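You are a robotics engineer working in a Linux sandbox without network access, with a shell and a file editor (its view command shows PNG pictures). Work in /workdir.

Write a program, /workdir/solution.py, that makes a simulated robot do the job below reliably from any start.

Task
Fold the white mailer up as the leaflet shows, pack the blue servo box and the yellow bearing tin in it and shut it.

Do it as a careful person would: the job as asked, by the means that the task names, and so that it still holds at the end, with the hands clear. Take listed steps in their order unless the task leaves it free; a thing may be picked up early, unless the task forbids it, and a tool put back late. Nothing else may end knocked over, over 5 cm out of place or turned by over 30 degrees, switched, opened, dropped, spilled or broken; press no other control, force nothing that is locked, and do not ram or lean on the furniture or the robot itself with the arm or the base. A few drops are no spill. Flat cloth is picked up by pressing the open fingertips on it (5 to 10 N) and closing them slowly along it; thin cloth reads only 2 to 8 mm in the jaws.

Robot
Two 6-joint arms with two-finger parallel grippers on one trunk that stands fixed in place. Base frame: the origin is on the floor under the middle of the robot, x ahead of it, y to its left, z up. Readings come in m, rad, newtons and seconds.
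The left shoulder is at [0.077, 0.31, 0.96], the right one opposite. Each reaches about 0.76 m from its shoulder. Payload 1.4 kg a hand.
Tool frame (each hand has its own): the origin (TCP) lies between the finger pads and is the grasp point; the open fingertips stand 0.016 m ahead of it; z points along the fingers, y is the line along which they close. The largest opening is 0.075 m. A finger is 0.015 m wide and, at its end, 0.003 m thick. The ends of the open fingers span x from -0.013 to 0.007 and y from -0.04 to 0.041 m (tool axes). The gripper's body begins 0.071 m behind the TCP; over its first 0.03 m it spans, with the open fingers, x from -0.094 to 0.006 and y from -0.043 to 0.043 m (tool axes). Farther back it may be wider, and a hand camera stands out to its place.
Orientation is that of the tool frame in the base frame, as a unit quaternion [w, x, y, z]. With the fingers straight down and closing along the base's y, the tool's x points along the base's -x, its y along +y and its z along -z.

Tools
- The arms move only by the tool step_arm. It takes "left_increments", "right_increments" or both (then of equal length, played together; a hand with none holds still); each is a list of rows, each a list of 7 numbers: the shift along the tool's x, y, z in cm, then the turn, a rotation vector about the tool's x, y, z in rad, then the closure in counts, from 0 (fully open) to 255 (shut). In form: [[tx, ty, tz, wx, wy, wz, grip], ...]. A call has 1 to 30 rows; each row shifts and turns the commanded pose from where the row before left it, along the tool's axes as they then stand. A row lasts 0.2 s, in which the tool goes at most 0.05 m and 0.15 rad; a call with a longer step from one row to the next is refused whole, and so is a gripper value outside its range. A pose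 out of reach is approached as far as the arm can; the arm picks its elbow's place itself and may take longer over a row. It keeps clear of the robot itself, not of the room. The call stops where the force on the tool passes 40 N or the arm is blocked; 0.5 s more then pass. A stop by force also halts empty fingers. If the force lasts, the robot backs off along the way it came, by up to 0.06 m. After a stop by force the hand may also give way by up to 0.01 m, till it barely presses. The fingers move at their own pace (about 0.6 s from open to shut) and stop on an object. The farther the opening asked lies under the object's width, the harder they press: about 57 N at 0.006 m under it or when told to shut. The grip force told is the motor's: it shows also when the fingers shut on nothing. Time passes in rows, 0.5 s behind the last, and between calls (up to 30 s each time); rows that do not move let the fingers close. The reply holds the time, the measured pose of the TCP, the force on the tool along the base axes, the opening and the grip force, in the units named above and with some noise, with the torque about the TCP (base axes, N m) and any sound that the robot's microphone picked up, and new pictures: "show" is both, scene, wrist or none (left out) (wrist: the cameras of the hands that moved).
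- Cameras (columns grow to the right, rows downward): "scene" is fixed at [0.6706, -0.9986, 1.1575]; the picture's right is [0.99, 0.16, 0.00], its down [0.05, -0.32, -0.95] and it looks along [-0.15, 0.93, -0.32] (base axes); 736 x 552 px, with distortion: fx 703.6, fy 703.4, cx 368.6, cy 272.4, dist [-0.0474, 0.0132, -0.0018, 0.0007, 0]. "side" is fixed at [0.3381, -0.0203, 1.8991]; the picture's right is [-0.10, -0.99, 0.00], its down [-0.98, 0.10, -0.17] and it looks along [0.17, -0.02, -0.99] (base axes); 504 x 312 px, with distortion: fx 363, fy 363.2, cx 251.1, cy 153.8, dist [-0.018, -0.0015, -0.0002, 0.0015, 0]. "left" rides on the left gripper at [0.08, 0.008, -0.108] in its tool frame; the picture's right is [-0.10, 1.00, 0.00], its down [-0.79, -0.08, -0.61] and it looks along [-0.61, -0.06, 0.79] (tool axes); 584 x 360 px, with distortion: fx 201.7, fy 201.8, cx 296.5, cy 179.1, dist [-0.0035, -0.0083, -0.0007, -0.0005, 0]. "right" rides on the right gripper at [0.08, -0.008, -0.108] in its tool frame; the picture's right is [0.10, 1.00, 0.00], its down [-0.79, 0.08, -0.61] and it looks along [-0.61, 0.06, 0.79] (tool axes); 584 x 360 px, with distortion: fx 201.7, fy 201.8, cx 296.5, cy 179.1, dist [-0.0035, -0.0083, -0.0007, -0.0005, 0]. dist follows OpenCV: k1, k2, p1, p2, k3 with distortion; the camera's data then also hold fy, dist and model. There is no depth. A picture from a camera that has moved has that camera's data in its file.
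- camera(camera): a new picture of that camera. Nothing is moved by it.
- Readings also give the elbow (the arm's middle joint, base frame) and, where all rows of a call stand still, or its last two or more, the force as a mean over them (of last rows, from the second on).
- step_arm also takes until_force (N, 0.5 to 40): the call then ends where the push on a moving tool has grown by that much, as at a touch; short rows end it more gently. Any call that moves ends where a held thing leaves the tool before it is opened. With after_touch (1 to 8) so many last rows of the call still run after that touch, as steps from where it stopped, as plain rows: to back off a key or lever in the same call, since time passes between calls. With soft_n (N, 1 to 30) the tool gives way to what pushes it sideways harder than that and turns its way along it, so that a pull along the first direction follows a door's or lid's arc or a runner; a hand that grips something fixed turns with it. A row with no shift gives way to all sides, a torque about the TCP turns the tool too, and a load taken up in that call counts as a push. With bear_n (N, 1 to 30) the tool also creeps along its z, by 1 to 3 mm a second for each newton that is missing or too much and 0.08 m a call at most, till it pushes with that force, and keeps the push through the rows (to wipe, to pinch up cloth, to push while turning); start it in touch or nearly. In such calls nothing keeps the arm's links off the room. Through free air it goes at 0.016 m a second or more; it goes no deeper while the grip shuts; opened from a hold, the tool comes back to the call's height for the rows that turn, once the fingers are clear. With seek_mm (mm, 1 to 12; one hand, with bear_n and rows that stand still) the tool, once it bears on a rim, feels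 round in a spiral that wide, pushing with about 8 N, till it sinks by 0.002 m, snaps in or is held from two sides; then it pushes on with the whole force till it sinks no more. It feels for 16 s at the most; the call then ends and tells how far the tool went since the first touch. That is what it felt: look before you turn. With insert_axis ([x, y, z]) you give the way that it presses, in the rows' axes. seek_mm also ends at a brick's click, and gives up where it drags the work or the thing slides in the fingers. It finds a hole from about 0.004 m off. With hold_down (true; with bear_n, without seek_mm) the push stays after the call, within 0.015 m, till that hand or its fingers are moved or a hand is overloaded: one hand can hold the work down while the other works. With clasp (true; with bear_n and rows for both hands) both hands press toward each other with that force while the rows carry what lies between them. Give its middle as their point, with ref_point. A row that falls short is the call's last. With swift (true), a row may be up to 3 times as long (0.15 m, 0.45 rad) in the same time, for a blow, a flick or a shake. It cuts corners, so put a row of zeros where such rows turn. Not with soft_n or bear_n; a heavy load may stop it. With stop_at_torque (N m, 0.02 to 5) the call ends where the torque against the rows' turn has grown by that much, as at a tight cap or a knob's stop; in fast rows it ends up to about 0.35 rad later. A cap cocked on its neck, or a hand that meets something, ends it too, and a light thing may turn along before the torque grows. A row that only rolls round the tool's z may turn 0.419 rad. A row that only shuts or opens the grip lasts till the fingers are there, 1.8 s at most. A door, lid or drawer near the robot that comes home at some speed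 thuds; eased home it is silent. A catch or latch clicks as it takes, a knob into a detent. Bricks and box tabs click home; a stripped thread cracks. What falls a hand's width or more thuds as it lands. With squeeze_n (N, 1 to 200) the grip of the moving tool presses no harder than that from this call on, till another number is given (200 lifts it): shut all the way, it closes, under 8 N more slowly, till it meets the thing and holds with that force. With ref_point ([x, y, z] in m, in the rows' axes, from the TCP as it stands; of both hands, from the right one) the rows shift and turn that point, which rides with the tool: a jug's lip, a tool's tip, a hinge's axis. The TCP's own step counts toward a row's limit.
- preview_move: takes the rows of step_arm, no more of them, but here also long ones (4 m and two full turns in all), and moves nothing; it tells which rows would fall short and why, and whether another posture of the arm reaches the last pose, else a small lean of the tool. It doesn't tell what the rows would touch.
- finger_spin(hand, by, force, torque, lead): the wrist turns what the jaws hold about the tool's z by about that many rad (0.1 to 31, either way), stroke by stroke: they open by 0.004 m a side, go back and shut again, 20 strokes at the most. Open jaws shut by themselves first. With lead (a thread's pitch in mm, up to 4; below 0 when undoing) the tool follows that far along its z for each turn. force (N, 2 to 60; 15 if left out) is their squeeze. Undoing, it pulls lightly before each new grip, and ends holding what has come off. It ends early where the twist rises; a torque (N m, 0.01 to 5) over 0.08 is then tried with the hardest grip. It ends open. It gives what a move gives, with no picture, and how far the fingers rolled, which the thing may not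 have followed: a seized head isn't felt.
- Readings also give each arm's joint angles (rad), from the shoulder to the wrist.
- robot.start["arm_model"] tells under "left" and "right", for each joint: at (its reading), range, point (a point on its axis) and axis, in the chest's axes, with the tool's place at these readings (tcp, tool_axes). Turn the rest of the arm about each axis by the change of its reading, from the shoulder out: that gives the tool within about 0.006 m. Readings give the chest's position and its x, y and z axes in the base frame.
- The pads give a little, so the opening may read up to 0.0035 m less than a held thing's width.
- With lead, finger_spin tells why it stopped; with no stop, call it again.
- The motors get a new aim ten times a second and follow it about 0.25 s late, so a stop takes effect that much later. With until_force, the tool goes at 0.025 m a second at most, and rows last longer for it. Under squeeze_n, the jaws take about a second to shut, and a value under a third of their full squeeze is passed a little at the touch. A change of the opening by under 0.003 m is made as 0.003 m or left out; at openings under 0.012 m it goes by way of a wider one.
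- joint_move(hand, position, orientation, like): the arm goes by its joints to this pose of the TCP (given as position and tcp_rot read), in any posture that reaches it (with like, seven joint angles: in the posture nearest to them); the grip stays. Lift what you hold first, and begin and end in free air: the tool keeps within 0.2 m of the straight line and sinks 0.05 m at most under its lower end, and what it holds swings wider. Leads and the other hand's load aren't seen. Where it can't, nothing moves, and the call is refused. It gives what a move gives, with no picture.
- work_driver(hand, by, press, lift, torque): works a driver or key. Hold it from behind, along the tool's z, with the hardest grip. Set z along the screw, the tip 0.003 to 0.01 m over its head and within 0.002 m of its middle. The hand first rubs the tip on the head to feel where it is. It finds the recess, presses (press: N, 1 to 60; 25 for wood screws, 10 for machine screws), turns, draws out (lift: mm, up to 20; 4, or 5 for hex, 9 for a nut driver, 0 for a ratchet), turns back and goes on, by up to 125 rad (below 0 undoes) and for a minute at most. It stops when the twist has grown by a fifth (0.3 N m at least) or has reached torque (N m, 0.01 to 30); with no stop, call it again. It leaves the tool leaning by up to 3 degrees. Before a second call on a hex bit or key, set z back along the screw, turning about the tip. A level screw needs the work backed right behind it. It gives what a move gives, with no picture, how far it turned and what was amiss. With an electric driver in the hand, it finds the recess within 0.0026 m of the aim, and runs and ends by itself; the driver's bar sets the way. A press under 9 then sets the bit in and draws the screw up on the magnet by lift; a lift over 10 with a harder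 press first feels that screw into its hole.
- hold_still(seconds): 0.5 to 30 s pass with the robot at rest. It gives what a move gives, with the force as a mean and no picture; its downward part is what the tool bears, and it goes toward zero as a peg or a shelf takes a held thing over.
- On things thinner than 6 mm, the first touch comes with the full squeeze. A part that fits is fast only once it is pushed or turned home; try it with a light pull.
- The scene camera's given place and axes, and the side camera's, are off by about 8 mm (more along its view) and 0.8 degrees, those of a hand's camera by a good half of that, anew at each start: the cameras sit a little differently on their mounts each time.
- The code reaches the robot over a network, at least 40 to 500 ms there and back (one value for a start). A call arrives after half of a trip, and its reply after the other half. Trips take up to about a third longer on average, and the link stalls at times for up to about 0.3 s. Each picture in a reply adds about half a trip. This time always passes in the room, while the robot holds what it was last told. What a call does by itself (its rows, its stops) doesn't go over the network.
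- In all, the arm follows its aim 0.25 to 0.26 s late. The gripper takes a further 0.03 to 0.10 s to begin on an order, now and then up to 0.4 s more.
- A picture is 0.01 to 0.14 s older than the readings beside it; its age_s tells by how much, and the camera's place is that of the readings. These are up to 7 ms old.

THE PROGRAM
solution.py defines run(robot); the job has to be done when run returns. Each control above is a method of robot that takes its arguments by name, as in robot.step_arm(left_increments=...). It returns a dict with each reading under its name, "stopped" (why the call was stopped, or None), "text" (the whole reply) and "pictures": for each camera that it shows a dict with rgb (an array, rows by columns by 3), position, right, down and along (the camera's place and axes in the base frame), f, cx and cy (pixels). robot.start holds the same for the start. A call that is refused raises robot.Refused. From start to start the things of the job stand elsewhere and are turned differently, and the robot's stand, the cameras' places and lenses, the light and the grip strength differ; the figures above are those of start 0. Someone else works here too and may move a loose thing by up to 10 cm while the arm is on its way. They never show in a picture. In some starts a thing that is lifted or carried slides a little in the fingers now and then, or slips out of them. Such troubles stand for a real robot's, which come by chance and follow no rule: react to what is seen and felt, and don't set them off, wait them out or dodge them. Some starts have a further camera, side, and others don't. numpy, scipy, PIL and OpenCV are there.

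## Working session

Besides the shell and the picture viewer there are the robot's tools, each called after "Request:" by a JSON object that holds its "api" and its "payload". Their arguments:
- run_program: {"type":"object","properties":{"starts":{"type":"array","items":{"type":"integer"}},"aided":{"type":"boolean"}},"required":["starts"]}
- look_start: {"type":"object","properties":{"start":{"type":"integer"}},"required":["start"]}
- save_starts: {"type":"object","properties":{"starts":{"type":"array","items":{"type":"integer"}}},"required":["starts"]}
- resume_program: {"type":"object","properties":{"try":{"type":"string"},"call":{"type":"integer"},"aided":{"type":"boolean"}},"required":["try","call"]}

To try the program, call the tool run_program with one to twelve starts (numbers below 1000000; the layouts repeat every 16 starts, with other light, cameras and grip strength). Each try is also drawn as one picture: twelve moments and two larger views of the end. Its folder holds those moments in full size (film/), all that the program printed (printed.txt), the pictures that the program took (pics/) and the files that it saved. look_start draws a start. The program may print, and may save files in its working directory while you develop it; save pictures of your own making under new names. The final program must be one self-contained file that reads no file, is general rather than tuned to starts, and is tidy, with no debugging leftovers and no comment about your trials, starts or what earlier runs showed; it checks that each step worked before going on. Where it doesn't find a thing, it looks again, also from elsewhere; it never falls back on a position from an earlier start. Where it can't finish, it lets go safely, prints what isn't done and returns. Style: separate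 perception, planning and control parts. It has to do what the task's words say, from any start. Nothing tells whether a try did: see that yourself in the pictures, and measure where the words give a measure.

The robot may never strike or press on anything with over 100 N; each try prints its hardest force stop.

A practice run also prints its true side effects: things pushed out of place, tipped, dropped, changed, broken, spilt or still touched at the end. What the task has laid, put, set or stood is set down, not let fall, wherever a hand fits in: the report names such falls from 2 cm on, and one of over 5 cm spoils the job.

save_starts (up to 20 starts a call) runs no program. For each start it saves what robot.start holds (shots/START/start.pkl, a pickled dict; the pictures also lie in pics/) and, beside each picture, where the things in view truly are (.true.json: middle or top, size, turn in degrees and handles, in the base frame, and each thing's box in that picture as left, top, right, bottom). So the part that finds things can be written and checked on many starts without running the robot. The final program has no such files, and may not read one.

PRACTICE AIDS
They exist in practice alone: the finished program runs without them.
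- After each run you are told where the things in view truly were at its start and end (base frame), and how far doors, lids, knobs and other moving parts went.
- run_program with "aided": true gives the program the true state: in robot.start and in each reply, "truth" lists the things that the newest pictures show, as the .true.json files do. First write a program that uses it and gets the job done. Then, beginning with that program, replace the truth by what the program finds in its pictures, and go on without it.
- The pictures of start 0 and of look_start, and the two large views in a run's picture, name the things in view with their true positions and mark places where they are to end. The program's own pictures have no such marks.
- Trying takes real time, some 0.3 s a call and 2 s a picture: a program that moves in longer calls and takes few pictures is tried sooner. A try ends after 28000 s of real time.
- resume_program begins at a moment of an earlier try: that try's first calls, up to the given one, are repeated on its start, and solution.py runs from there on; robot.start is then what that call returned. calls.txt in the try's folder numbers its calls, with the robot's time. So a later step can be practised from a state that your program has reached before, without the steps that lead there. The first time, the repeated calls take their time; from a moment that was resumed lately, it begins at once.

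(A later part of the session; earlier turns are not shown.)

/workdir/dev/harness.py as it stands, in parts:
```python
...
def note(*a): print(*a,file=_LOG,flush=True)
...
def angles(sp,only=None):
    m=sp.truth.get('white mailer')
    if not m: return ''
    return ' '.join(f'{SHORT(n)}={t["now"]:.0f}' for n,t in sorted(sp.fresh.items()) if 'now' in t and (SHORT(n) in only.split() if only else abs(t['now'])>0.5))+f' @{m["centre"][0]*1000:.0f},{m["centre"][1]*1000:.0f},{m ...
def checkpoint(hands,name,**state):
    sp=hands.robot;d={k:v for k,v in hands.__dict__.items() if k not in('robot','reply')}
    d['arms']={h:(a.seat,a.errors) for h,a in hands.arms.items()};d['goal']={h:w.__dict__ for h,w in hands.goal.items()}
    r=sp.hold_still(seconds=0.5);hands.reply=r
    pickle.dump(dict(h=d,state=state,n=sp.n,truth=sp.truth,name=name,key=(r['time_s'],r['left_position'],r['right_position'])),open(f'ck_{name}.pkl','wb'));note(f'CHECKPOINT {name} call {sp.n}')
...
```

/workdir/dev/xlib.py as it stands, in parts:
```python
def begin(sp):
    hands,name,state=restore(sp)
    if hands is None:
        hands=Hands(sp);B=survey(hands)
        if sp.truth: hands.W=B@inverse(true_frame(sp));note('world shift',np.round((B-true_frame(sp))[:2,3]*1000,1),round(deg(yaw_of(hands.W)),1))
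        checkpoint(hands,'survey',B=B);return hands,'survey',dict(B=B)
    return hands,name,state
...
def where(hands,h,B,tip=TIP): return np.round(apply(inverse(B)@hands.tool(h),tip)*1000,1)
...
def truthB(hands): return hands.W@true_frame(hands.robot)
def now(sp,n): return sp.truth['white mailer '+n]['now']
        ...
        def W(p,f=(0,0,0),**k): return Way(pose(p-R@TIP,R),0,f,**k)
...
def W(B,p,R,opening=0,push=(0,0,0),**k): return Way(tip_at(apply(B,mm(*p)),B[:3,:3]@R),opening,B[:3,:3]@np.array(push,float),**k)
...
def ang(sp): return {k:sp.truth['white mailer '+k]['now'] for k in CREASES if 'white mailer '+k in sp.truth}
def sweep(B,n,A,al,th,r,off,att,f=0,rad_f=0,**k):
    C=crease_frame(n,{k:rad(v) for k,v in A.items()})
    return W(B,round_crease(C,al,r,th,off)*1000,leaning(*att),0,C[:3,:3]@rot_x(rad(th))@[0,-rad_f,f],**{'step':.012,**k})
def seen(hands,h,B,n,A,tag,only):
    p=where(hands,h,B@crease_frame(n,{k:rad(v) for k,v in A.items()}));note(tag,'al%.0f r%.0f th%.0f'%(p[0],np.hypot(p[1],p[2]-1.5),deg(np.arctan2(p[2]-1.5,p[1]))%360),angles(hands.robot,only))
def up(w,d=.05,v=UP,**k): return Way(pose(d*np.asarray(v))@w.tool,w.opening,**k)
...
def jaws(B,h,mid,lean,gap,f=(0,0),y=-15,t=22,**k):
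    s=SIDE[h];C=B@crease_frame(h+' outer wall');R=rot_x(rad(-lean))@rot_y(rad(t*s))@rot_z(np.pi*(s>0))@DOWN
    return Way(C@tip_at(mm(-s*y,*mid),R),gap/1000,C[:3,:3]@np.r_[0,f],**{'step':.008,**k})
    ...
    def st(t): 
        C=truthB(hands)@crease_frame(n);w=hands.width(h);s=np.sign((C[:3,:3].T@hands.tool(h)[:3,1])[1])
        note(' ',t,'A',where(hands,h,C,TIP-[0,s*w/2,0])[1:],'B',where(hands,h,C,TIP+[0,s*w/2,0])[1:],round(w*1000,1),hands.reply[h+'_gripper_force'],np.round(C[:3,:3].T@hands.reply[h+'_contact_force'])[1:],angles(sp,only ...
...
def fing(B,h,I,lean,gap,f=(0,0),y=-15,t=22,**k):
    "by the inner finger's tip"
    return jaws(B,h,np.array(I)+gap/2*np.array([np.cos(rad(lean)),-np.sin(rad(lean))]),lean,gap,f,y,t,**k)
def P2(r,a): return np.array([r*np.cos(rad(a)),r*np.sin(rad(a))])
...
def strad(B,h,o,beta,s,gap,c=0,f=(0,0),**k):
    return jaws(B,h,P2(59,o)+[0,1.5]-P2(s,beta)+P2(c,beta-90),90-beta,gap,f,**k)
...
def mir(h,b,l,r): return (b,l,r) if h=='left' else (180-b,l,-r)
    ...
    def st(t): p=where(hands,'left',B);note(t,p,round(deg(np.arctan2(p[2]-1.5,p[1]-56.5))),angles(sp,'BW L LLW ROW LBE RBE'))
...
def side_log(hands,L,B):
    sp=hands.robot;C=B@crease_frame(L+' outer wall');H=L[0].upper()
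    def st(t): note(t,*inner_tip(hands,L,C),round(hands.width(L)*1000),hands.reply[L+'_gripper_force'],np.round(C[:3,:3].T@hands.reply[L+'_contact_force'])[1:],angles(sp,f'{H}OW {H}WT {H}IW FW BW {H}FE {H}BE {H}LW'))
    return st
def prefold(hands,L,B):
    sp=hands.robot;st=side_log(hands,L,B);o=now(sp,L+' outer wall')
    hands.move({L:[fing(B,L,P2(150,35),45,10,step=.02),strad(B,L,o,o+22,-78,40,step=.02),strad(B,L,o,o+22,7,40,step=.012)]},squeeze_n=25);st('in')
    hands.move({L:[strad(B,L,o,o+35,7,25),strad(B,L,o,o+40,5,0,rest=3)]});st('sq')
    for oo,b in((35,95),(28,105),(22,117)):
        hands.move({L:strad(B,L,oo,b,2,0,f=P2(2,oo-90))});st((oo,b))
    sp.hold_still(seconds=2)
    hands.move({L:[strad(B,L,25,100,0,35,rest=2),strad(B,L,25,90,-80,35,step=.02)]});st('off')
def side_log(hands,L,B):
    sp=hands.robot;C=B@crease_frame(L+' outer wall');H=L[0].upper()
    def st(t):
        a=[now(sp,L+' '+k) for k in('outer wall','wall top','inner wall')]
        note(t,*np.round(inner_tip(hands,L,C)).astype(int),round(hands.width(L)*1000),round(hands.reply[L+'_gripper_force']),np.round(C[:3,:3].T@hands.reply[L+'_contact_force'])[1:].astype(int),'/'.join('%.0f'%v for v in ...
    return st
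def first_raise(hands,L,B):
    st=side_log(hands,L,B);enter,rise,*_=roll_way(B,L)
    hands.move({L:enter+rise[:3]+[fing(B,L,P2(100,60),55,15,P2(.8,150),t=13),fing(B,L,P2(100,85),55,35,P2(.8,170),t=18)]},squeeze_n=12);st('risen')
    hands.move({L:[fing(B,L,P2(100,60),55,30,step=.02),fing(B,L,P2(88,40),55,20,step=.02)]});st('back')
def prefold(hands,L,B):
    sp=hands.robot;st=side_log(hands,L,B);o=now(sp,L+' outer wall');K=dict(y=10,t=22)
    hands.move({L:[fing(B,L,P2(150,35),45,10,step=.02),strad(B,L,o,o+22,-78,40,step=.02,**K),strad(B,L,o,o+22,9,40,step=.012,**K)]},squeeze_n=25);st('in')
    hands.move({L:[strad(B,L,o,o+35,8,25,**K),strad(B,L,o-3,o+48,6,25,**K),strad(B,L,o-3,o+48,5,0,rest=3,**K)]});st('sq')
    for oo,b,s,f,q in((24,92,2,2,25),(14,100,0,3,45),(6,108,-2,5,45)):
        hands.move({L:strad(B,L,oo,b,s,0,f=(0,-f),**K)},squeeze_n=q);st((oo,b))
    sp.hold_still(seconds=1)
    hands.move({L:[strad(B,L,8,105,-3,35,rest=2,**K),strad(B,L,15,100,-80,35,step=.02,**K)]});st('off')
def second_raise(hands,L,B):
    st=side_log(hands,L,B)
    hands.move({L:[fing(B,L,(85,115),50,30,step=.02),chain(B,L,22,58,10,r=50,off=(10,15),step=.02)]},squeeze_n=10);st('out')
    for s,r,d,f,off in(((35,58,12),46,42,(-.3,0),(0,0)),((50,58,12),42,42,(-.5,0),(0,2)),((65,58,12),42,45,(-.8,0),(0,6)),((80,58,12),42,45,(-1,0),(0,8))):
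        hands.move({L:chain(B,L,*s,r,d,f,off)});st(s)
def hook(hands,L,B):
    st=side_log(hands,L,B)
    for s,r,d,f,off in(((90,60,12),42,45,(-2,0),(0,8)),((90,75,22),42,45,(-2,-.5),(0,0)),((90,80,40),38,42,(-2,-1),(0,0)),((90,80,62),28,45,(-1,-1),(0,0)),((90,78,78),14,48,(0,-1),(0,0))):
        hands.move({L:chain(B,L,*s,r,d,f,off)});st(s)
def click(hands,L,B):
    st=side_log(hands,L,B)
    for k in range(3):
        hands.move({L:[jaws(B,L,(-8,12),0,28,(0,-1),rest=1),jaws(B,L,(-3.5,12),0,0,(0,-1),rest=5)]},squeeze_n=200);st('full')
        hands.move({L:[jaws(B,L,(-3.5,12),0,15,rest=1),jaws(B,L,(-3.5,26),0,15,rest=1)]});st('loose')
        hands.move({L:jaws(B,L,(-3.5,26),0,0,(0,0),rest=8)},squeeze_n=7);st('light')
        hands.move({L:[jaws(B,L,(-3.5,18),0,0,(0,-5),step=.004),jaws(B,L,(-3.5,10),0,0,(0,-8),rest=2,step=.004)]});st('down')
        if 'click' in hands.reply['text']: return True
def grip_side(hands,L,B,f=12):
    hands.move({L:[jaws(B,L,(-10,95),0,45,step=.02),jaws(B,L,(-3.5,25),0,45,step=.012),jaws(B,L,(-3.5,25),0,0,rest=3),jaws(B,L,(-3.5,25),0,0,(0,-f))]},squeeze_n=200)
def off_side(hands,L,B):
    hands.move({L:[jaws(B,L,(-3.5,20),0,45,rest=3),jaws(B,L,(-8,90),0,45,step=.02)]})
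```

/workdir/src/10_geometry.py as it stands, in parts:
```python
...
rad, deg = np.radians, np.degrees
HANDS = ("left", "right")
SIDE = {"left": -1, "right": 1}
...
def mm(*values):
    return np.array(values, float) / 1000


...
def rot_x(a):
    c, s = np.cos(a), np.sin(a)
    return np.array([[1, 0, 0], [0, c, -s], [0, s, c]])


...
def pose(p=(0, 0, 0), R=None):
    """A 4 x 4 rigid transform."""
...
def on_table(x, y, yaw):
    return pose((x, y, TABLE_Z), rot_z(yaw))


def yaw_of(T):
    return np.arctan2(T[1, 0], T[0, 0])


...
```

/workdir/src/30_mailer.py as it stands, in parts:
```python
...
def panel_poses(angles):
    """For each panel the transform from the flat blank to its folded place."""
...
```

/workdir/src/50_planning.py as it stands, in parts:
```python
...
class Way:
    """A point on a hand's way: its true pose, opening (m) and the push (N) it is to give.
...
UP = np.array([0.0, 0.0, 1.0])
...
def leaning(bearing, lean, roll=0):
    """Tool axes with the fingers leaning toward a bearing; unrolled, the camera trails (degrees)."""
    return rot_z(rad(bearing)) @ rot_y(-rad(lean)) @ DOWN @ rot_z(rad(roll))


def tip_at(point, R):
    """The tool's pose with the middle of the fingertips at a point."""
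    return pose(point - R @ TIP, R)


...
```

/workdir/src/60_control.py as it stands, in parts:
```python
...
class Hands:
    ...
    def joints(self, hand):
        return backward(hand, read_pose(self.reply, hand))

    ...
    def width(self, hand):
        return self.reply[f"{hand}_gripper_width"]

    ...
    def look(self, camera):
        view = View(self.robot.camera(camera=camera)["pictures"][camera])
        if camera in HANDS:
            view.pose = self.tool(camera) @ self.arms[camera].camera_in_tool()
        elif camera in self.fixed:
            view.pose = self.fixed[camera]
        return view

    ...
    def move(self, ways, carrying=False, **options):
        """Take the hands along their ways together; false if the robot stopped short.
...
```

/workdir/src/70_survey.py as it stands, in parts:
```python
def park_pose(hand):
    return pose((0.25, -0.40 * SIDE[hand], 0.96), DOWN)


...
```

```bash
cd /workdir; dev/lg
```

```text
resumed /workdir/runs/064_start2/ck_lside.pkl 0.0008
BW=88 FW=88 LBE=90 LFE=90 LIW=98 LLW=7 LOW=90 LWT=83 L=-1 RBE=72 RFE=83 @409,-6,-90
risen [9 100] [29 71] 35 0 [2 -2] 17/13/99 FW=88 RBE=72 RFE=83 @409,-6,-90
back [68 52] [80 36] 20 1 [-1 1] 5/4/62 FW=88 RBE=72 RFE=83 @409,-6,-90
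CHECKPOINT rraised call 198
 #199 stopped in row 15 (right hand): the force on the tool passed its limit at 40 N 
in [69 39] [86 3] 40 0 [2 1] 10/7/72 FW=88 RBE=72 RFE=83 @412,-5,-90
sq [59 5] [59 5] 0 42 [1 3] 5/4/62 FW=88 RBE=72 RFE=83 @412,3,-89
(24, 92) [59 16] [59 16] 0 42 [3 1] 9/9/93 FW=88 RBE=72 RFE=83 @411,2,-90
(14, 100) [60 9] [60 9] 0 42 [3 2] 4/10/106 FW=88 RBE=72 RFE=83 @411,2,-90
(6, 108) [60 4] [60 4] 0 41 [4 7] 1/10/117 FW=88 RBE=72 RFE=83 @411,2,-90
off [26 91] [61 97] 35 0 [0 -1] 3/2/65 FW=88 RBE=72 RFE=83 @412,2,-90
out [71 72] [109 13] 70 0 [0 2] 3/2/64 FW=88 RBE=72 RFE=83 @412,1,-90
(35, 58, 12) [38 82] [70 33] 58 0 [1 -1] 6/4/81 FW=88 RBE=72 RFE=83 @412,1,-90
(50, 58, 12) [18 90] [52 39] 61 0 [3 -2] 10/8/108 FW=88 RBE=72 RFE=83 @412,1,-90
(65, 58, 12) [-7 98] [29 45] 64 1 [3 -3] 10/10/127 FW=88 RBE=72 RFE=83 @412,1,-90
(80, 58, 12) [-33 99] [4 46] 64 0 [0 -2] 3/6/120 FW=88 RBE=75 RFE=86 @412,1,-90
CHECKPOINT rup call 211
(90, 60, 12) [-52 92] [-6 48] 64 0 [0 -2] 2/6/70 FW=88 RBE=75 RFE=100 @412,1,-90
(90, 75, 22) [-62 59] [-9 42] 55 0 [2 0] 2/6/70 BW=88 FW=88 RBE=75 RFE=104 @412,1,-90
(90, 80, 40) [-57 42] [-10 37] 46 1 [3 1] 2/2/70 BW=88 FW=88 RBE=75 RFE=106 @412,1,-90
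(90, 80, 62) [-43 24] [-5 26] 38 0 [3 1] 2/2/70 BW=88 FW=88 RBE=75 RFE=98 @412,1,-90
(90, 78, 78) [-28 13] [2 10] 30 0 [-2 -1] 2/2/70 FW=88 RBE=75 RFE=85 @412,1,-90
full [-4 8] [-2 8] 2 54 [-2 -1] 2/2/70 FW=88 RBE=75 RFE=90 @411,1,-90
loose [-12 25] [3 25] 15 0 [-1 -2] 2/2/70 FW=88 RBE=75 RFE=84 @411,1,-90
light [-4 26] [-2 26] 3 8 [1 0] 2/2/70 FW=88 RBE=75 RFE=90 @412,0,-90
down [-7 14] [-4 14] 3 8 [1 14] 2/2/70 FW=91 RBE=75 RFE=90 @411,0,-90
full [-3 10] [-1 10] 2 54 [-1 0] 2/2/69 FW=91 RBE=75 RFE=90 @411,0,-90
loose [-13 25] [2 25] 15 0 [1 -3] 2/2/69 FW=91 RBE=75 RFE=86 @411,0,-90
light [-5 26] [-2 26] 3 11 [-1 0] 2/2/69 FW=91 RBE=75 RFE=90 @411,0,-90
down [-7 17] [-4 17] 3 9 [1 15] 2/2/69 FW=91 RBE=75 RFE=90 @411,0,-90
full [-4 9] [-2 9] 2 54 [0 0] 2/2/69 FW=91 RBE=75 RFE=90 @411,0,-89
loose [-12 25] [3 25] 15 0 [-1 -1] 2/2/69 FW=91 RBE=75 RFE=85 @411,0,-89
light [-4 27] [-2 27] 3 11 [-2 0] 2/2/69 FW=91 RBE=75 RFE=90 @412,1,-89
down [-7 19] [-4 19] 3 10 [1 16] 2/2/69 FW=91 RBE=75 RFE=90 @412,0,-89
FW=91 LBE=90 LFE=90 LIW=96 LLW=7 LOW=90 LWT=83 RBE=75 RFE=84 RIW=69 RLW=-1 ROW=2 @412,0,-89
CHECKPOINT sides call 233
calls 233 real 118
```

```bash
cd /workdir; cat >> dev/xlib.py <<'E'
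def ears(hands,h,top=152,force=2.5):
    sp=hands.robot;B=truthB(hands);A=ang(sp);s=-SIDE[h];H=h[0].upper();only=f'FW BW {H}FE {H}BE'
    n=h+' front ear';T=np.linspace(A[n]-22,top,int((top-A[n]+22)/25)+1);F=lambda th:np.interp(th,(T[0],T[1],125,top),(0,.7,.8,force))
    path=[sweep(B,n,A,-92*s,th,40,8,mir(h,20-20*np.clip(th/100,0,1),40,0),F(th)) for th in T]
    hands.move({h:[up(path[0],.06),*path]});seen(hands,h,B,n,A,'ear',only);sp.hold_still(seconds=2)
    hands.move({h:[sweep(B,n,A,-92*s,th,42,8,mir(h,0,40,0),step=.025) for th in(110,70)]})
    n=h+' back ear';T=np.linspace(A[n]-22,top,int((top-A[n]+22)/25)+1)
    path=[sweep(B,n,A,92*s,th,42,8,mir(h,np.interp(th,(0,40,70,100),(0,25,40,45)),np.interp(th,(40,125),(50,58)),-88),F(th)) for th in T]
    out=-B[:3,0]*s
    hands.move({h:[W(B,(-170*s,0,90),leaning(*mir(h,0,45,-45))),up(up(path[0],.05,out),.03),up(path[0],.04,out),*path]});seen(hands,h,B,n,A,'ear',only);sp.hold_still(seconds=2)
    hands.move({h:[sweep(B,n,A,92*s,th,42,8,mir(h,40,52,-88),step=.025) for th in(110,70)]+[W(B,(-180*s,-20,100),leaning(*mir(h,20,45,-60)))]});note(angles(sp))
E
cat > dev/x.py <<'E'
def main(sp):
    hands,name,S=begin(sp);L='left';R='right';B=truthB(hands)
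    grip_side(hands,L,B);B=truthB(hands);note(angles(sp))
    ears(hands,R);checkpoint(hands,'rears')
    first_raise(hands,R,truthB(hands));checkpoint(hands,'rraised')
    if now(sp,'right outer wall')<20: return
    prefold(hands,R,truthB(hands));second_raise(hands,R,truthB(hands));checkpoint(hands,'rup')
    hook(hands,R,truthB(hands));click(hands,R,truthB(hands))
    B=truthB(hands);off_side(hands,R,B);off_side(hands,L,B);note(angles(sp));hands.look('right');hands.look('scene')
    checkpoint(hands,'sides')
E
dev/mk dev/x.py
```

```text
(no output)
```

Request:
{"api": "resume_program", "payload": {"try": "064_start2", "call": 193, "aided": true}}

```text
start 2: the program ran to its end; ended at 598 s after 49 calls; force stops 0; side effects: parcel right inner is still touched; picture: runs/066_start2/film.png
truly, at the start (base frame, m): white mailer middle [0.41, 0.05, 0.741], turned -77.0 degrees; blue servo box middle [0.467, 0.336, 0.75], turned -33.0 degrees; white mailer inside top [0.414, 0.051, 0.743], turned -77.0 degrees; yellow bearing tin middle [0.488, -0.346, 0.748], turned 44.0 degrees; white mailer right front ear middle [0.354, -0.086, 0.741], turned to -0.0 degrees (shut 90.0, open 0.0); white mailer right outer wall middle [0.438, -0.075, 0.741], turned to -0.0 degrees (shut 90.0, open 0.0); white mailer right wall top middle [0.445, -0.107, 0.741], turned to 0.0 degrees (shut 90.0, open 0.0); white mailer right inner wall middle [0.453, -0.138, 0.741], turned to 0.0 degrees (shut 90.0, open 0.0); white mailer front wall middle [0.326, 0.031, 0.741], turned to 0.0 degrees (shut 90.0, open 0.0); white mailer right back ear middle [0.519, -0.048, 0.741], turned to 0.0 degrees (shut 90.0, open 0.0); white mailer back wall middle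 [0.494, 0.069, 0.741], turned to -0.0 degrees (shut 90.0, open 0.0); white mailer left front ear middle [0.301, 0.148, 0.741], turned to -0.0 degrees (shut 90.0, open 0.0); white mailer left outer wall middle [0.381, 0.175, 0.741], turned to -0.0 degrees (shut 90.0, open 0.0); white mailer right lid wing middle [0.601, -0.018, 0.741], turned to 0.0 degrees (shut 90.0, open 0.0); white mailer left inner wall middle [0.367, 0.238, 0.741], turned to 0.0 degrees (shut 90.0, open 0.0); white mailer left wall top middle [0.374, 0.207, 0.741], turned to 0.0 degrees (shut 90.0, open 0.0)
truly, at the end (base frame, m): white mailer middle [0.416, 0.025, 0.741], turned -87.0 degrees; blue servo box middle [0.467, 0.336, 0.75], turned -33.0 degrees; white mailer inside top [0.42, 0.025, 0.743], turned -87.0 degrees; yellow bearing tin middle [0.488, -0.346, 0.748], turned 44.0 degrees; white mailer right inner wall middle [0.422, -0.099, 0.83], turned to 20.5 degrees (shut 90.0, open 0.0); white mailer left wall top middle [0.412, 0.12, 0.801], turned to 85.8 degrees (shut 90.0, open 0.0); white mailer right wall top middle [0.422, -0.101, 0.798], turned to 12.2 degrees (shut 90.0, open 0.0); white mailer left front ear middle [0.379, 0.118, 0.771], turned to 89.5 degrees (shut 90.0, open 0.0); white mailer right front ear middle [0.388, -0.073, 0.771], turned to 87.2 degrees (shut 90.0, open 0.0); white mailer left inner wall middle [0.412, 0.116, 0.772], turned to 94.6 degrees (shut 90.0, open 0.0); white mailer left outer wall middle [0.412, 0.123, 0.771], turned to 89.6 degrees (shut 90.0, open 0.0); white mailer right outer wall middle [0.421, -0.087, 0.768], turned to 63.1 degrees (shut 90.0, open 0.0); white mailer right lid wing middle [0.483, -0.081, 0.856], turned to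 -1.4 degrees (shut 90.0, open 0.0); white mailer left lid wing middle [0.47, 0.136, 0.856], turned to 6.9 degrees (shut 90.0, open 0.0); white mailer right back ear middle [0.453, -0.069, 0.77], turned to 89.2 degrees (shut 90.0, open 0.0); white mailer front wall middle [0.359, 0.022, 0.771], turned to 87.6 degrees (shut 90.0, open 0.0)
truly, parts that move: white mailer right front ear turns from 90 (shut) to 0 (open) degrees: -0 at the start, -0 to 168.6 on the way, 87.2 at the end; white mailer right outer wall turns from 90 (shut) to 0 (open) degrees: -0 at the start, -0 to 90.6 on the way, 63.1 at the end; white mailer right wall top turns from 90 (shut) to 0 (open) degrees: 0 at the start, -2 to 37.6 on the way, 12.2 at the end; white mailer right inner wall turns from 90 (shut) to 0 (open) degrees: 0 at the start, 0 to 53.8 on the way, 20.5 at the end; white mailer front wall turns from 90 (shut) to 0 (open) degrees: 0 at the start, 0 to 88.1 on the way, 87.6 at the end; white mailer right back ear turns from 90 (shut) to 0 (open) degrees: 0 at the start, 0 to 157.4 on the way, 89.2 at the end; white mailer back wall turns from 90 (shut) to 0 (open) degrees: -0 at the start, -0 to 88 on the way, 88 at the end; white mailer left front ear turns from 90 (shut) to 0 (open) degrees: -0 at the start, -0 to 90 on the way, 89.5 at the end
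```

```bash
cd /workdir; dev/lg
```

```text
resumed /workdir/runs/064_start2/ck_lside.pkl 0.0008
BW=88 FW=88 LBE=90 LFE=90 LIW=98 LLW=7 LOW=90 LWT=83 L=-1 RBE=72 RFE=83 @409,-6,-90
ear al88 r39 th159 BW=88 FW=88 RBE=72 RFE=169 @409,-6,-90
ear al-96 r40 th151 BW=88 FW=88 RBE=157 RFE=96 @409,-6,-90
BW=88 FW=88 LBE=90 LFE=90 LIW=98 LLW=7 LOW=90 LWT=83 RFE=96 RIW=21 @409,-6,-90
CHECKPOINT rears call 203
risen [8 103] [28 74] 35 0 [2 0] 70/8/36 FW=88 RBE=89 RFE=96 @409,-6,-90
back [67 56] [78 39] 20 0 [-2 2] 37/2/24 FW=88 RBE=89 RFE=96 @409,-6,-90
CHECKPOINT rraised call 206
in [26 37] [61 16] 40 0 [2 4] 26/4/30 FW=88 RBE=89 RFE=96 @409,-6,-90
sq [50 36] [55 35] 4 24 [3 1] 28/21/37 FW=88 RBE=89 RFE=96 @411,-5,-89
(24, 92) [52 32] [56 32] 4 25 [9 7] 22/33/34 FW=88 RBE=89 RFE=96 @412,-5,-88 tilt 1
(14, 100) [41 32] [46 32] 4 54 [13 12] 21/38/30 FW=88 RBE=89 RFE=96 @417,4,-87 tilt 1
(6, 108) [25 33] [30 33] 5 54 [21 18] 21/34/34 FW=88 RBE=89 RFE=96 @424,18,-86 tilt 2
off [25 92] [60 98] 36 0 [1 -2] 28/16/23 FW=88 RBE=89 RFE=96 @416,12,-88
out [70 74] [109 14] 70 0 [-1 2] 25/15/22 FW=88 RBE=89 RFE=96 @416,12,-88
(35, 58, 12) [37 82] [68 36] 56 0 [0 -1] 24/15/22 FW=88 RBE=89 RFE=96 @416,12,-88
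(50, 58, 12) [21 92] [54 41] 60 0 [6 -1] 35/16/22 FW=88 RBE=89 RFE=96 @416,12,-88
(65, 58, 12) [-8 118] [23 63] 64 0 [4 7] 70/16/22 FW=88 RBE=89 RFE=96 @416,13,-88
(80, 58, 12) [-34 116] [1 61] 65 6 [6 6] 90/7/15 FW=88 RBE=92 RFE=96 @416,13,-88
CHECKPOINT rup call 219
(90, 60, 12) [-45 108] [1 62] 65 5 [11 11] 91/13/22 FW=88 RBE=96 RFE=96 @416,13,-88
(90, 75, 22) [-61 82] [0 62] 64 6 [6 13] 91/26/39 FW=88 RBE=96 RFE=96 @416,13,-88
(90, 80, 40) [-63 68] [0 62] 64 8 [4 14] 91/30/48 FW=88 RBE=96 RFE=96 @416,13,-88
(90, 80, 62) [-61 60] [2 61] 63 6 [2 17] 90/31/54 FW=88 RBE=94 RFE=96 @416,13,-88
 #224 stopped in row 4 (right hand): the held thing left the tool
(90, 78, 78) [-1 30] [45 30] 46 7 [10 14] 42/32/41 FW=87 RBE=89 RFE=83 @418,10,-88
full [-6 51] [-3 51] 3 25 [4 24] 90/-1/4 FW=84 RBE=91 RFE=91 @418,11,-87
loose [-17 53] [-2 53] 15 1 [3 13] 90/-2/3 FW=84 RBE=90 RFE=91 @418,11,-87
light [-6 53] [-3 53] 3 7 [4 14] 90/-1/4 FW=84 RBE=90 RFE=91 @418,11,-87
down [-7 47] [-4 47] 3 7 [6 34] 90/-1/4 FW=84 RBE=90 RFE=91 @418,11,-87
full [-5 52] [-2 52] 2 54 [3 22] 90/0/3 FW=84 RBE=92 RFE=91 @418,11,-87
loose [-16 54] [-2 53] 15 1 [3 13] 90/-2/3 FW=84 RBE=90 RFE=91 @418,11,-87
light [-6 53] [-3 53] 3 7 [4 12] 90/-1/3 FW=84 RBE=90 RFE=91 @418,11,-87
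down [-7 48] [-4 48] 3 8 [7 34] 90/-1/3 FW=84 RBE=90 RFE=91 @418,11,-87
full [-6 52] [-3 52] 2 54 [4 23] 90/0/3 FW=84 RBE=92 RFE=91 @418,11,-87
loose [-16 54] [-2 53] 15 1 [5 12] 90/-2/3 FW=84 RBE=90 RFE=91 @418,11,-87
light [-6 53] [-2 53] 3 8 [5 13] 90/-0/3 FW=84 RBE=90 RFE=91 @418,11,-87
down [-6 47] [-3 47] 3 7 [4 37] 90/-0/3 FW=84 RBE=90 RFE=91 @418,11,-87
LBE=90 LFE=90 LIW=95 LLW=7 LOW=90 LWT=86 RBE=89 RFE=87 RIW=20 RLW=-1 ROW=64 RWT=12 @416,23,-87
CHECKPOINT sides call 242
calls 242 real 151
```

```bash
cd /workdir; cat >> dev/xlib.py <<'E'
def prefold(hands,L,B,s0=11):
    sp=hands.robot;st=side_log(hands,L,B);o=now(sp,L+' outer wall');K=dict(y=-33,t=11)
    hands.move({L:[fing(B,L,P2(150,35),45,10,step=.02),strad(B,L,o,o+22,-78,40,step=.02,**K),strad(B,L,o,o+22,s0,40,step=.012,**K)]},squeeze_n=25);st('in')
    hands.move({L:[strad(B,L,o,o+35,s0,25,**K),strad(B,L,o-5,o+50,s0,25,**K)]});st('turned')
    hands.move({L:[strad(B,L,o-5,o+50,s0-2,0,rest=3,**K)]});st('sq')
    for oo,b,s,f,q in((22,92,3,2,25),(13,100,0,3,45),(6,106,-2,5,45)):
        hands.move({L:strad(B,L,oo,b,s,0,f=(0,-f),**K)},squeeze_n=q);st((oo,b))
    sp.hold_still(seconds=1)
    hands.move({L:[strad(B,L,8,103,-3,35,rest=2,**K),strad(B,L,15,100,-80,35,step=.02,**K)]});st('off')
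E
cat > dev/x.py <<'E'
def main(sp):
    hands,name,S=begin(sp);L='left';R='right'
    prefold(hands,R,truthB(hands))
    if now(sp,'right wall top')<38: return
    second_raise(hands,R,truthB(hands));checkpoint(hands,'rup')
    hook(hands,R,truthB(hands));click(hands,R,truthB(hands))
    B=truthB(hands);off_side(hands,R,B);off_side(hands,L,B);note(angles(sp));hands.look('right');hands.look('scene')
    checkpoint(hands,'sides')
E
dev/mk dev/x.py
```

```text
(no output)
```

Request:
{"api": "resume_program", "payload": {"try": "066_start2", "call": 206, "aided": true}}

```text
start 2: the program ran to its end; ended at 547 s after 8 calls; force stops 0; side effects: parcel right inner is still touched; parcel left side is still touched; parcel left inner is still touched; picture: runs/067_start2/film.png
truly, at the start (base frame, m): white mailer middle [0.41, 0.05, 0.741], turned -77.0 degrees; blue servo box middle [0.467, 0.336, 0.75], turned -33.0 degrees; white mailer inside top [0.414, 0.051, 0.743], turned -77.0 degrees; yellow bearing tin middle [0.488, -0.346, 0.748], turned 44.0 degrees; white mailer right front ear middle [0.354, -0.086, 0.741], turned to -0.0 degrees (shut 90.0, open 0.0); white mailer right outer wall middle [0.438, -0.075, 0.741], turned to -0.0 degrees (shut 90.0, open 0.0); white mailer right wall top middle [0.445, -0.107, 0.741], turned to 0.0 degrees (shut 90.0, open 0.0); white mailer right inner wall middle [0.453, -0.138, 0.741], turned to 0.0 degrees (shut 90.0, open 0.0); white mailer front wall middle [0.326, 0.031, 0.741], turned to 0.0 degrees (shut 90.0, open 0.0); white mailer right back ear middle [0.519, -0.048, 0.741], turned to 0.0 degrees (shut 90.0, open 0.0); white mailer back wall middle [0.494, 0.069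, 0.741], turned to -0.0 degrees (shut 90.0, open 0.0); white mailer left front ear middle [0.301, 0.148, 0.741], turned to -0.0 degrees (shut 90.0, open 0.0); white mailer left outer wall middle [0.381, 0.175, 0.741], turned to -0.0 degrees (shut 90.0, open 0.0); white mailer right lid wing middle [0.601, -0.018, 0.741], turned to 0.0 degrees (shut 90.0, open 0.0); white mailer left inner wall middle [0.367, 0.238, 0.741], turned to 0.0 degrees (shut 90.0, open 0.0); white mailer left wall top middle [0.374, 0.207, 0.741], turned to 0.0 degrees (shut 90.0, open 0.0)
truly, at the end (base frame, m): white mailer middle [0.409, -0.006, 0.742], turned -90.0 degrees; blue servo box middle [0.467, 0.336, 0.75], turned -33.0 degrees; white mailer inside top [0.413, -0.006, 0.743], turned -90.0 degrees; yellow bearing tin middle [0.488, -0.346, 0.748], turned 44.0 degrees; white mailer left front ear middle [0.377, 0.089, 0.771], turned to 89.6 degrees (shut 90.0, open 0.0); white mailer left inner wall middle [0.409, 0.086, 0.772], turned to 97.3 degrees (shut 90.0, open 0.0); white mailer left outer wall middle [0.409, 0.092, 0.771], turned to 90.0 degrees (shut 90.0, open 0.0); white mailer left wall top middle [0.409, 0.089, 0.801], turned to 83.1 degrees (shut 90.0, open 0.0); white mailer right inner wall middle [0.409, -0.156, 0.814], turned to 19.1 degrees (shut 90.0, open 0.0); white mailer left back ear middle [0.442, 0.089, 0.77], turned to 89.6 degrees (shut 90.0, open 0.0); white mailer right wall top middle [0.409, -0.152, 0.782], turned to 27.3 degrees (shut 90.0, open 0.0); white mailer right front ear middle [0.376, -0.098, 0.771], turned to 95.8 degrees (shut 90.0, open 0.0); white mailer right outer wall middle [0.409, -0.128, 0.76], turned to 37.9 degrees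 (shut 90.0, open 0.0); white mailer front wall middle [0.352, -0.006, 0.771], turned to 88.0 degrees (shut 90.0, open 0.0); white mailer right lid wing middle [0.471, -0.115, 0.857], turned to 0.0 degrees (shut 90.0, open 0.0); white mailer left lid wing middle [0.469, 0.103, 0.856], turned to 6.9 degrees (shut 90.0, open 0.0)
truly, parts that move: white mailer right front ear turns from 90 (shut) to 0 (open) degrees: -0 at the start, -0 to 168.6 on the way, 95.8 at the end; white mailer right outer wall turns from 90 (shut) to 0 (open) degrees: -0 at the start, -0 to 70.4 on the way, 37.9 at the end; white mailer right wall top turns from 90 (shut) to 0 (open) degrees: 0 at the start, 0 to 52.2 on the way, 27.3 at the end; white mailer right inner wall turns from 90 (shut) to 0 (open) degrees: 0 at the start, 0 to 37.2 on the way, 19.1 at the end; white mailer front wall turns from 90 (shut) to 0 (open) degrees: 0 at the start, 0 to 88 on the way, 88 at the end; white mailer right back ear turns from 90 (shut) to 0 (open) degrees: 0 at the start, 0 to 157.4 on the way, 89.3 at the end; white mailer back wall turns from 90 (shut) to 0 (open) degrees: -0 at the start, -0 to 88 on the way, 88 at the end; white mailer left front ear turns from 90 (shut) to 0 (open) degrees: -0 at the start, -0 to 89.6 on the way, 89.6 at the end
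```

```bash
cd /workdir; dev/lg
```

```text
resumed /workdir/runs/066_start2/ck_rraised.pkl 0.0008
in [23 35] [57 14] 40 0 [1 2] 32/1/23 FW=88 RBE=89 RFE=96 @409,-6,-90
turned [32 26] [58 24] 25 1 [3 4] 33/9/37 FW=88 RBE=89 RFE=96 @409,-6,-90
sq [34 36] [46 34] 12 17 [0 4] 44/19/27 FW=88 RBE=89 RFE=96 @409,-6,-90
(22, 92) [35 34] [45 34] 10 25 [1 12] 42/46/9 FW=88 RBE=89 RFE=96 @409,-6,-90
(13, 100) [32 37] [42 38] 10 54 [3 18] 48/51/5 FW=88 RBE=89 RFE=96 @409,-6,-90
(6, 106) [29 38] [39 40] 10 54 [2 24] 53/52/4 FW=88 RBE=89 RFE=96 @409,-6,-90
off [24 94] [58 99] 34 0 [-3 -1] 38/27/19 FW=88 RFE=96 @409,-6,-90
calls 214 real 23
```

```bash
cd /workdir; cat >> dev/xlib.py <<'E'
def prefold(hands,L,B,dx=0,last=-12,lean=16):
    sp=hands.robot;st=side_log(hands,L,B);o=now(sp,L+' outer wall');K=dict(y=-33,t=11)
    hands.move({L:[fing(B,L,P2(150,35),45,10,step=.02),strad(B,L,o,o+22,-78,40,step=.02,**K),strad(B,L,o,o+22,9,40,step=.012,**K)]},squeeze_n=30);st('in')
    hands.move({L:[jaws(B,L,(55+dx,19),25,32,**K),jaws(B,L,(57+dx,8),lean,24,(0,-2),**K),jaws(B,L,(57+dx,6),lean,24,(0,-6),rest=1,**K)]});st('down')
    hands.move({L:jaws(B,L,(57+dx,4),lean,0,(0,-8),rest=5,**K)});st('sq')
    for l in(2,last):
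        hands.move({L:jaws(B,L,(57+dx,4),l,0,(0,-6),**K)},squeeze_n=50);st(l)
    sp.hold_still(seconds=1)
    hands.move({L:[strad(B,L,8,103,-3,35,rest=2,**K),strad(B,L,15,100,-80,35,step=.02,**K)]});st('off')
E
dev/mk dev/x.py
```

```text
(no output)
```

Request:
{"api": "resume_program", "payload": {"try": "066_start2", "call": 206, "aided": true}}

```text
start 2: the program ran to its end; ended at 594 s after 35 calls; force stops 1, the hardest at 40 N; side effects: none; picture: runs/068_start2/film.png
truly, at the start (base frame, m): white mailer middle [0.41, 0.05, 0.741], turned -77.0 degrees; blue servo box middle [0.467, 0.336, 0.75], turned -33.0 degrees; white mailer inside top [0.414, 0.051, 0.743], turned -77.0 degrees; yellow bearing tin middle [0.488, -0.346, 0.748], turned 44.0 degrees; white mailer right front ear middle [0.354, -0.086, 0.741], turned to -0.0 degrees (shut 90.0, open 0.0); white mailer right outer wall middle [0.438, -0.075, 0.741], turned to -0.0 degrees (shut 90.0, open 0.0); white mailer right wall top middle [0.445, -0.107, 0.741], turned to 0.0 degrees (shut 90.0, open 0.0); white mailer right inner wall middle [0.453, -0.138, 0.741], turned to 0.0 degrees (shut 90.0, open 0.0); white mailer front wall middle [0.326, 0.031, 0.741], turned to 0.0 degrees (shut 90.0, open 0.0); white mailer right back ear middle [0.519, -0.048, 0.741], turned to 0.0 degrees (shut 90.0, open 0.0); white mailer back wall middle [0.494, 0.069, 0.741], turned to -0.0 degrees (shut 90.0, open 0.0); white mailer left front ear middle [0.301, 0.148, 0.741], turned to -0.0 degrees (shut 90.0, open 0.0); white mailer left outer wall middle [0.381, 0.175, 0.741], turned to -0.0 degrees (shut 90.0, open 0.0); white mailer right lid wing middle [0.601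, -0.018, 0.741], turned to 0.0 degrees (shut 90.0, open 0.0); white mailer left inner wall middle [0.367, 0.238, 0.741], turned to 0.0 degrees (shut 90.0, open 0.0); white mailer left wall top middle [0.374, 0.207, 0.741], turned to 0.0 degrees (shut 90.0, open 0.0)
truly, at the end (base frame, m): white mailer middle [0.409, -0.006, 0.741], turned -90.0 degrees; blue servo box middle [0.467, 0.336, 0.75], turned -33.0 degrees; white mailer inside top [0.413, -0.006, 0.743], turned -90.0 degrees; yellow bearing tin middle [0.488, -0.346, 0.748], turned 44.0 degrees; white mailer left wall top middle [0.409, 0.089, 0.801], turned to 83.2 degrees (shut 90.0, open 0.0); white mailer right wall top middle [0.409, -0.101, 0.801], turned to 86.9 degrees (shut 90.0, open 0.0); white mailer left front ear middle [0.378, 0.089, 0.77], turned to 89.5 degrees (shut 90.0, open 0.0); white mailer right front ear middle [0.377, -0.101, 0.77], turned to 89.5 degrees (shut 90.0, open 0.0); white mailer left inner wall middle [0.409, 0.086, 0.772], turned to 96.3 degrees (shut 90.0, open 0.0); white mailer right inner wall middle [0.409, -0.097, 0.772], turned to 92.3 degrees (shut 90.0, open 0.0); white mailer left outer wall middle [0.409, 0.093, 0.771], turned to 89.6 degrees (shut 90.0, open 0.0); white mailer right outer wall middle [0.409, -0.104, 0.771], turned to 89.5 degrees (shut 90.0, open 0.0); white mailer left lid wing middle [0.466, 0.103, 0.856], turned to 6.9 degrees (shut 90.0, open 0.0); white mailer right lid wing middle [0.468, -0.115, 0.856], turned to 0.0 degrees (shut 90.0, open 0.0); white mailer right back ear middle [0.441, -0.101, 0.77], turned to 89.5 degrees (shut 90.0, open 0.0); white mailer front wall middle [0.353, -0.006, 0.771], turned to 89.3 degrees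 (shut 90.0, open 0.0)
truly, parts that move: white mailer right front ear turns from 90 (shut) to 0 (open) degrees: -0 at the start, -0 to 95.9 on the way, 89.5 at the end; white mailer right outer wall turns from 90 (shut) to 0 (open) degrees: -0 at the start, -0.1 to 90.4 on the way, 89.5 at the end; white mailer right wall top turns from 90 (shut) to 0 (open) degrees: 0 at the start, 0 to 101.7 on the way, 86.9 at the end; white mailer right inner wall turns from 90 (shut) to 0 (open) degrees: 0 at the start, -2.6 to 109.5 on the way, 92.3 at the end; white mailer front wall turns from 90 (shut) to 0 (open) degrees: 0 at the start, 0 to 89.3 on the way, 89.3 at the end; white mailer right back ear turns from 90 (shut) to 0 (open) degrees: 0 at the start, 0 to 90 on the way, 89.5 at the end; white mailer back wall turns from 90 (shut) to 0 (open) degrees: -0 at the start, -0 to -0 on the way, -0 at the end; white mailer left front ear turns from 90 (shut) to 0 (open) degrees: -0 at the start, -0 to 89.6 on the way, 89.5 at the end
```

```bash
cd /workdir; dev/lg
```

```text
resumed /workdir/runs/066_start2/ck_rraised.pkl 0.0008
in [24 36] [58 16] 40 0 [1 1] 32/1/23 FW=88 RBE=89 RFE=96 @409,-6,-90
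down [44 9] [65 3] 22 2 [1 10] 6/16/47 FW=88 RBE=89 RFE=96 @409,-6,-90
sq [56 4] [59 3] 3 54 [3 12] -0/78/-3 FW=88 RBE=89 RFE=96 @409,-6,-90
2 [56 4] [58 4] 2 53 [3 10] -0/90/-2 FW=88 RBE=89 RFE=96 @409,-6,-90
-12 [56 4] [58 5] 2 54 [3 9] -0/102/0 FW=88 RBE=89 RFE=96 @409,-6,-90
off [24 91] [58 97] 35 0 [-1 -2] 19/55/13 FW=88 RBE=89 RFE=96 @409,-6,-90
out [71 73] [109 14] 70 0 [-1 3] 19/55/13 FW=88 RBE=89 RFE=96 @409,-6,-90
(35, 58, 12) [37 83] [68 34] 58 0 [1 -1] 27/69/16 FW=88 RBE=89 RFE=96 @409,-6,-90
(50, 58, 12) [17 90] [48 41] 58 0 [1 -1] 39/70/16 FW=88 RBE=89 RFE=96 @409,-6,-90
(65, 58, 12) [-6 96] [30 42] 64 0 [3 0] 56/64/15 FW=88 RBE=89 RFE=96 @409,-6,-90
(80, 58, 12) [-30 95] [8 43] 64 0 [2 -3] 83/56/13 FW=88 RBE=89 RFE=96 @409,-6,-90
CHECKPOINT rup call 219
(90, 60, 12) [-46 88] [2 44] 64 0 [3 -2] 90/56/13 FW=88 RBE=90 RFE=96 @409,-6,-90
(90, 75, 22) [-54 60] [0 44] 56 0 [5 1] 90/79/19 FW=88 RBE=90 RFE=96 @409,-6,-90
(90, 80, 40) [-47 44] [0 42] 47 0 [4 2] 90/94/23 FW=88 RBE=90 RFE=96 @409,-6,-90
(90, 80, 62) [-37 31] [1 34] 38 1 [5 6] 90/99/40 FW=88 RBE=90 RFE=94 @409,-6,-90
(90, 78, 78) [-28 24] [0 21] 29 1 [-1 1] 90/99/54 FW=88 RBE=90 RFE=93 @409,-6,-90
full [-10 17] [-2 17] 8 55 [-1 2] 90/71/110 FW=88 RBE=90 RFE=90 @409,-5,-90
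loose [-11 25] [3 25] 14 0 [0 -3] 90/80/100 FW=88 RBE=90 RFE=90 @409,-5,-90
 #227 heard: click, click
light [-10 26] [-1 26] 9 22 [0 0] 90/80/100 FW=88 RBE=90 RFE=90 @409,-5,-90
down [-11 24] [-2 24] 9 22 [1 21] 90/80/100 FW=89 RBE=90 RFE=90 @409,-5,-90
 #229 stopped in row 2 (right hand): the force on the tool passed its limit at 40 N 
full [-14 6] [14 7] 28 0 [0 0] 90/81/98 FW=89 RBE=90 RFE=90 @411,-5,-90
loose [-11 23] [4 23] 15 0 [0 -2] 90/82/98 FW=89 RBE=90 RFE=90 @410,-6,-90
light [-8 24] [1 24] 10 7 [-1 0] 90/82/98 FW=89 RBE=90 RFE=90 @410,-6,-90
down [-9 10] [0 10] 9 7 [-1 11] 90/85/95 FW=89 RBE=90 RFE=90 @410,-6,-90
full [-6 7] [2 7] 8 54 [-2 1] 90/85/96 FW=89 RBE=90 RFE=90 @410,-7,-90
loose [-12 25] [4 25] 16 0 [0 -2] 90/84/95 FW=89 RBE=90 RFE=90 @410,-7,-90
light [-8 25] [2 25] 9 8 [-1 0] 90/85/96 FW=89 RBE=90 RFE=90 @410,-7,-90
down [-10 14] [-1 14] 9 8 [1 14] 90/87/93 FW=89 RBE=90 RFE=90 @409,-6,-90
LBE=90 LFE=90 LIW=96 LLW=7 LOW=90 LWT=83 RBE=90 RFE=90 RIW=92 ROW=90 RWT=87 @409,-6,-90
CHECKPOINT sides call 241
calls 241 real 72
```

```bash
cd /workdir; cat >> dev/xlib.py <<'E'
def item(hands,n):
    m=hands.robot.truth[n];return hands.W@on_table(*m['centre'][:2],rad(m['yaw'])),m['size']
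def pack(hands,h,n,x,wd):
    sp=hands.robot;I,size=item(hands,n);note(n,size)
    def G(T,R,z,g,f=0,**k): return Way(tip_at(T[:3,3]+UP*z/1000,R),g/1000,(0,0,-f),**k)
    yaw=deg(yaw_of(I))+(90 if size[1]>size[0] else 0)
    Rs=[leaning(yaw+a,0) for a in((0,180) if 'box' in n else range(0,360,15))]
    R=max(Rs,key=lambda R:-abs(hands.arms[h].joints(G(I,R,5,0).tool)[5]))
    hands.move({h:[G(I,R,130,75),G(I,R,45,75),G(I,R,5,75,step=.01,rest=1)]},squeeze_n=20)
    hands.move({h:G(I,R,5,0,rest=5)});note('grip',hands.width(h),hands.reply[h+'_gripper_force'],where(hands,h,I))
    B=truthB(hands);T=B@pose(mm(x,0,3));R2=B[:3,:3]@leaning(*mir(h,0,0,0));F=B@pose(mm(x*1.5,-30,3))
    hands.move({h:[G(I,R,30,0,step=.012),G(I,R,110,0),G(F,R2,110,0),G(T,R2,80,0,step=.02),G(T,R2,25,0,step=.015),G(T,R2,5,0,2,step=.006,rest=1)]},carrying=True);note('down',hands.width(h),where(hands,h,B),hands.reply[h+'_contact_force'],angles(sp,'L FW BW'))
    hands.move({h:[G(T,R2,5,wd+9,rest=3),G(T,R2,80,wd+9,step=.015),G(F,R2,110,wd+9)]});note(sp.truth[n],angles(sp,'L FW BW'))
def grip_front(hands,h,B,x=40,f=10,tilt=0):
    R=leaning(*mir(h,0,tilt,0));G=lambda z,g,f=0,**k:W(B,(x*SIDE[h],-57,z),R,g/1000,(0,0,-f),**k)
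    return [G(110,30),G(75,30),G(35,30,step=.012),G(35,0,rest=3),G(35,0,f)],[G(35,30,rest=2),G(80,30,step=.015),G(120,30)]
def wing(hands,h,B,gap=18,depth=45,lean=58,z=135):
    sp=hands.robot;s=SIDE[h];R=leaning(*mir(h,0,lean,0));A=ang(sp);H=h[0].upper()
    Lf=B@panel_poses({k:rad(A[k]) for k in('back wall','lid')})['lid']@pose(mm(0,115.5,1.5),rot_x(-np.pi/2))@pose(mm(0,0,-60.5))
    def J(x,y,g,**k): return W(Lf,(s*(87.3+x),y+g/2,z),R,g/1000,**{'step':.012,**k})
    st=lambda t:note(t,where(hands,h,Lf),round(hands.width(h)*1000),round(hands.reply[h+'_gripper_force']),angles(sp,f'L BW {H}LW TF'))
    hands.move({h:[J(90,-30,10,step=.03),J(80,22,20,step=.02),J(36,22,20)]},squeeze_n=10);st('behind')
    hands.move({h:[J(36,0,20),J(30,-20,32),J(14,-32,42)]});st('half')
    hands.move({h:[J(-10,-34,42),J(-depth,-30,38)]});st('in')
    hands.move({h:J(-depth,2-gap,gap,rest=6)});st('shut')
    hands.move({h:[J(-depth,-30,40,rest=1),J(50,-30,40,step=.02),J(80,-50,40,step=.03)]});st('out')
E
cat > dev/x.py <<'E'
def main(sp):
    hands,name,S=begin(sp);L='left';R='right'
    hands.move({h:park_pose(h) for h in HANDS})
    pack(hands,L,'blue servo box',-35,46);hands.move({L:park_pose(L)})
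    pack(hands,R,'yellow bearing tin',42,49);hands.look('right');hands.move({R:park_pose(R)})
    checkpoint(hands,'packed')
    B=truthB(hands);on,off=grip_front(hands,L,B);hands.move({L:on},squeeze_n=200)
    wing(hands,R,truthB(hands));hands.look('scene')
    checkpoint(hands,'rwing')
E
dev/mk dev/x.py
```

```text
(no output)
```

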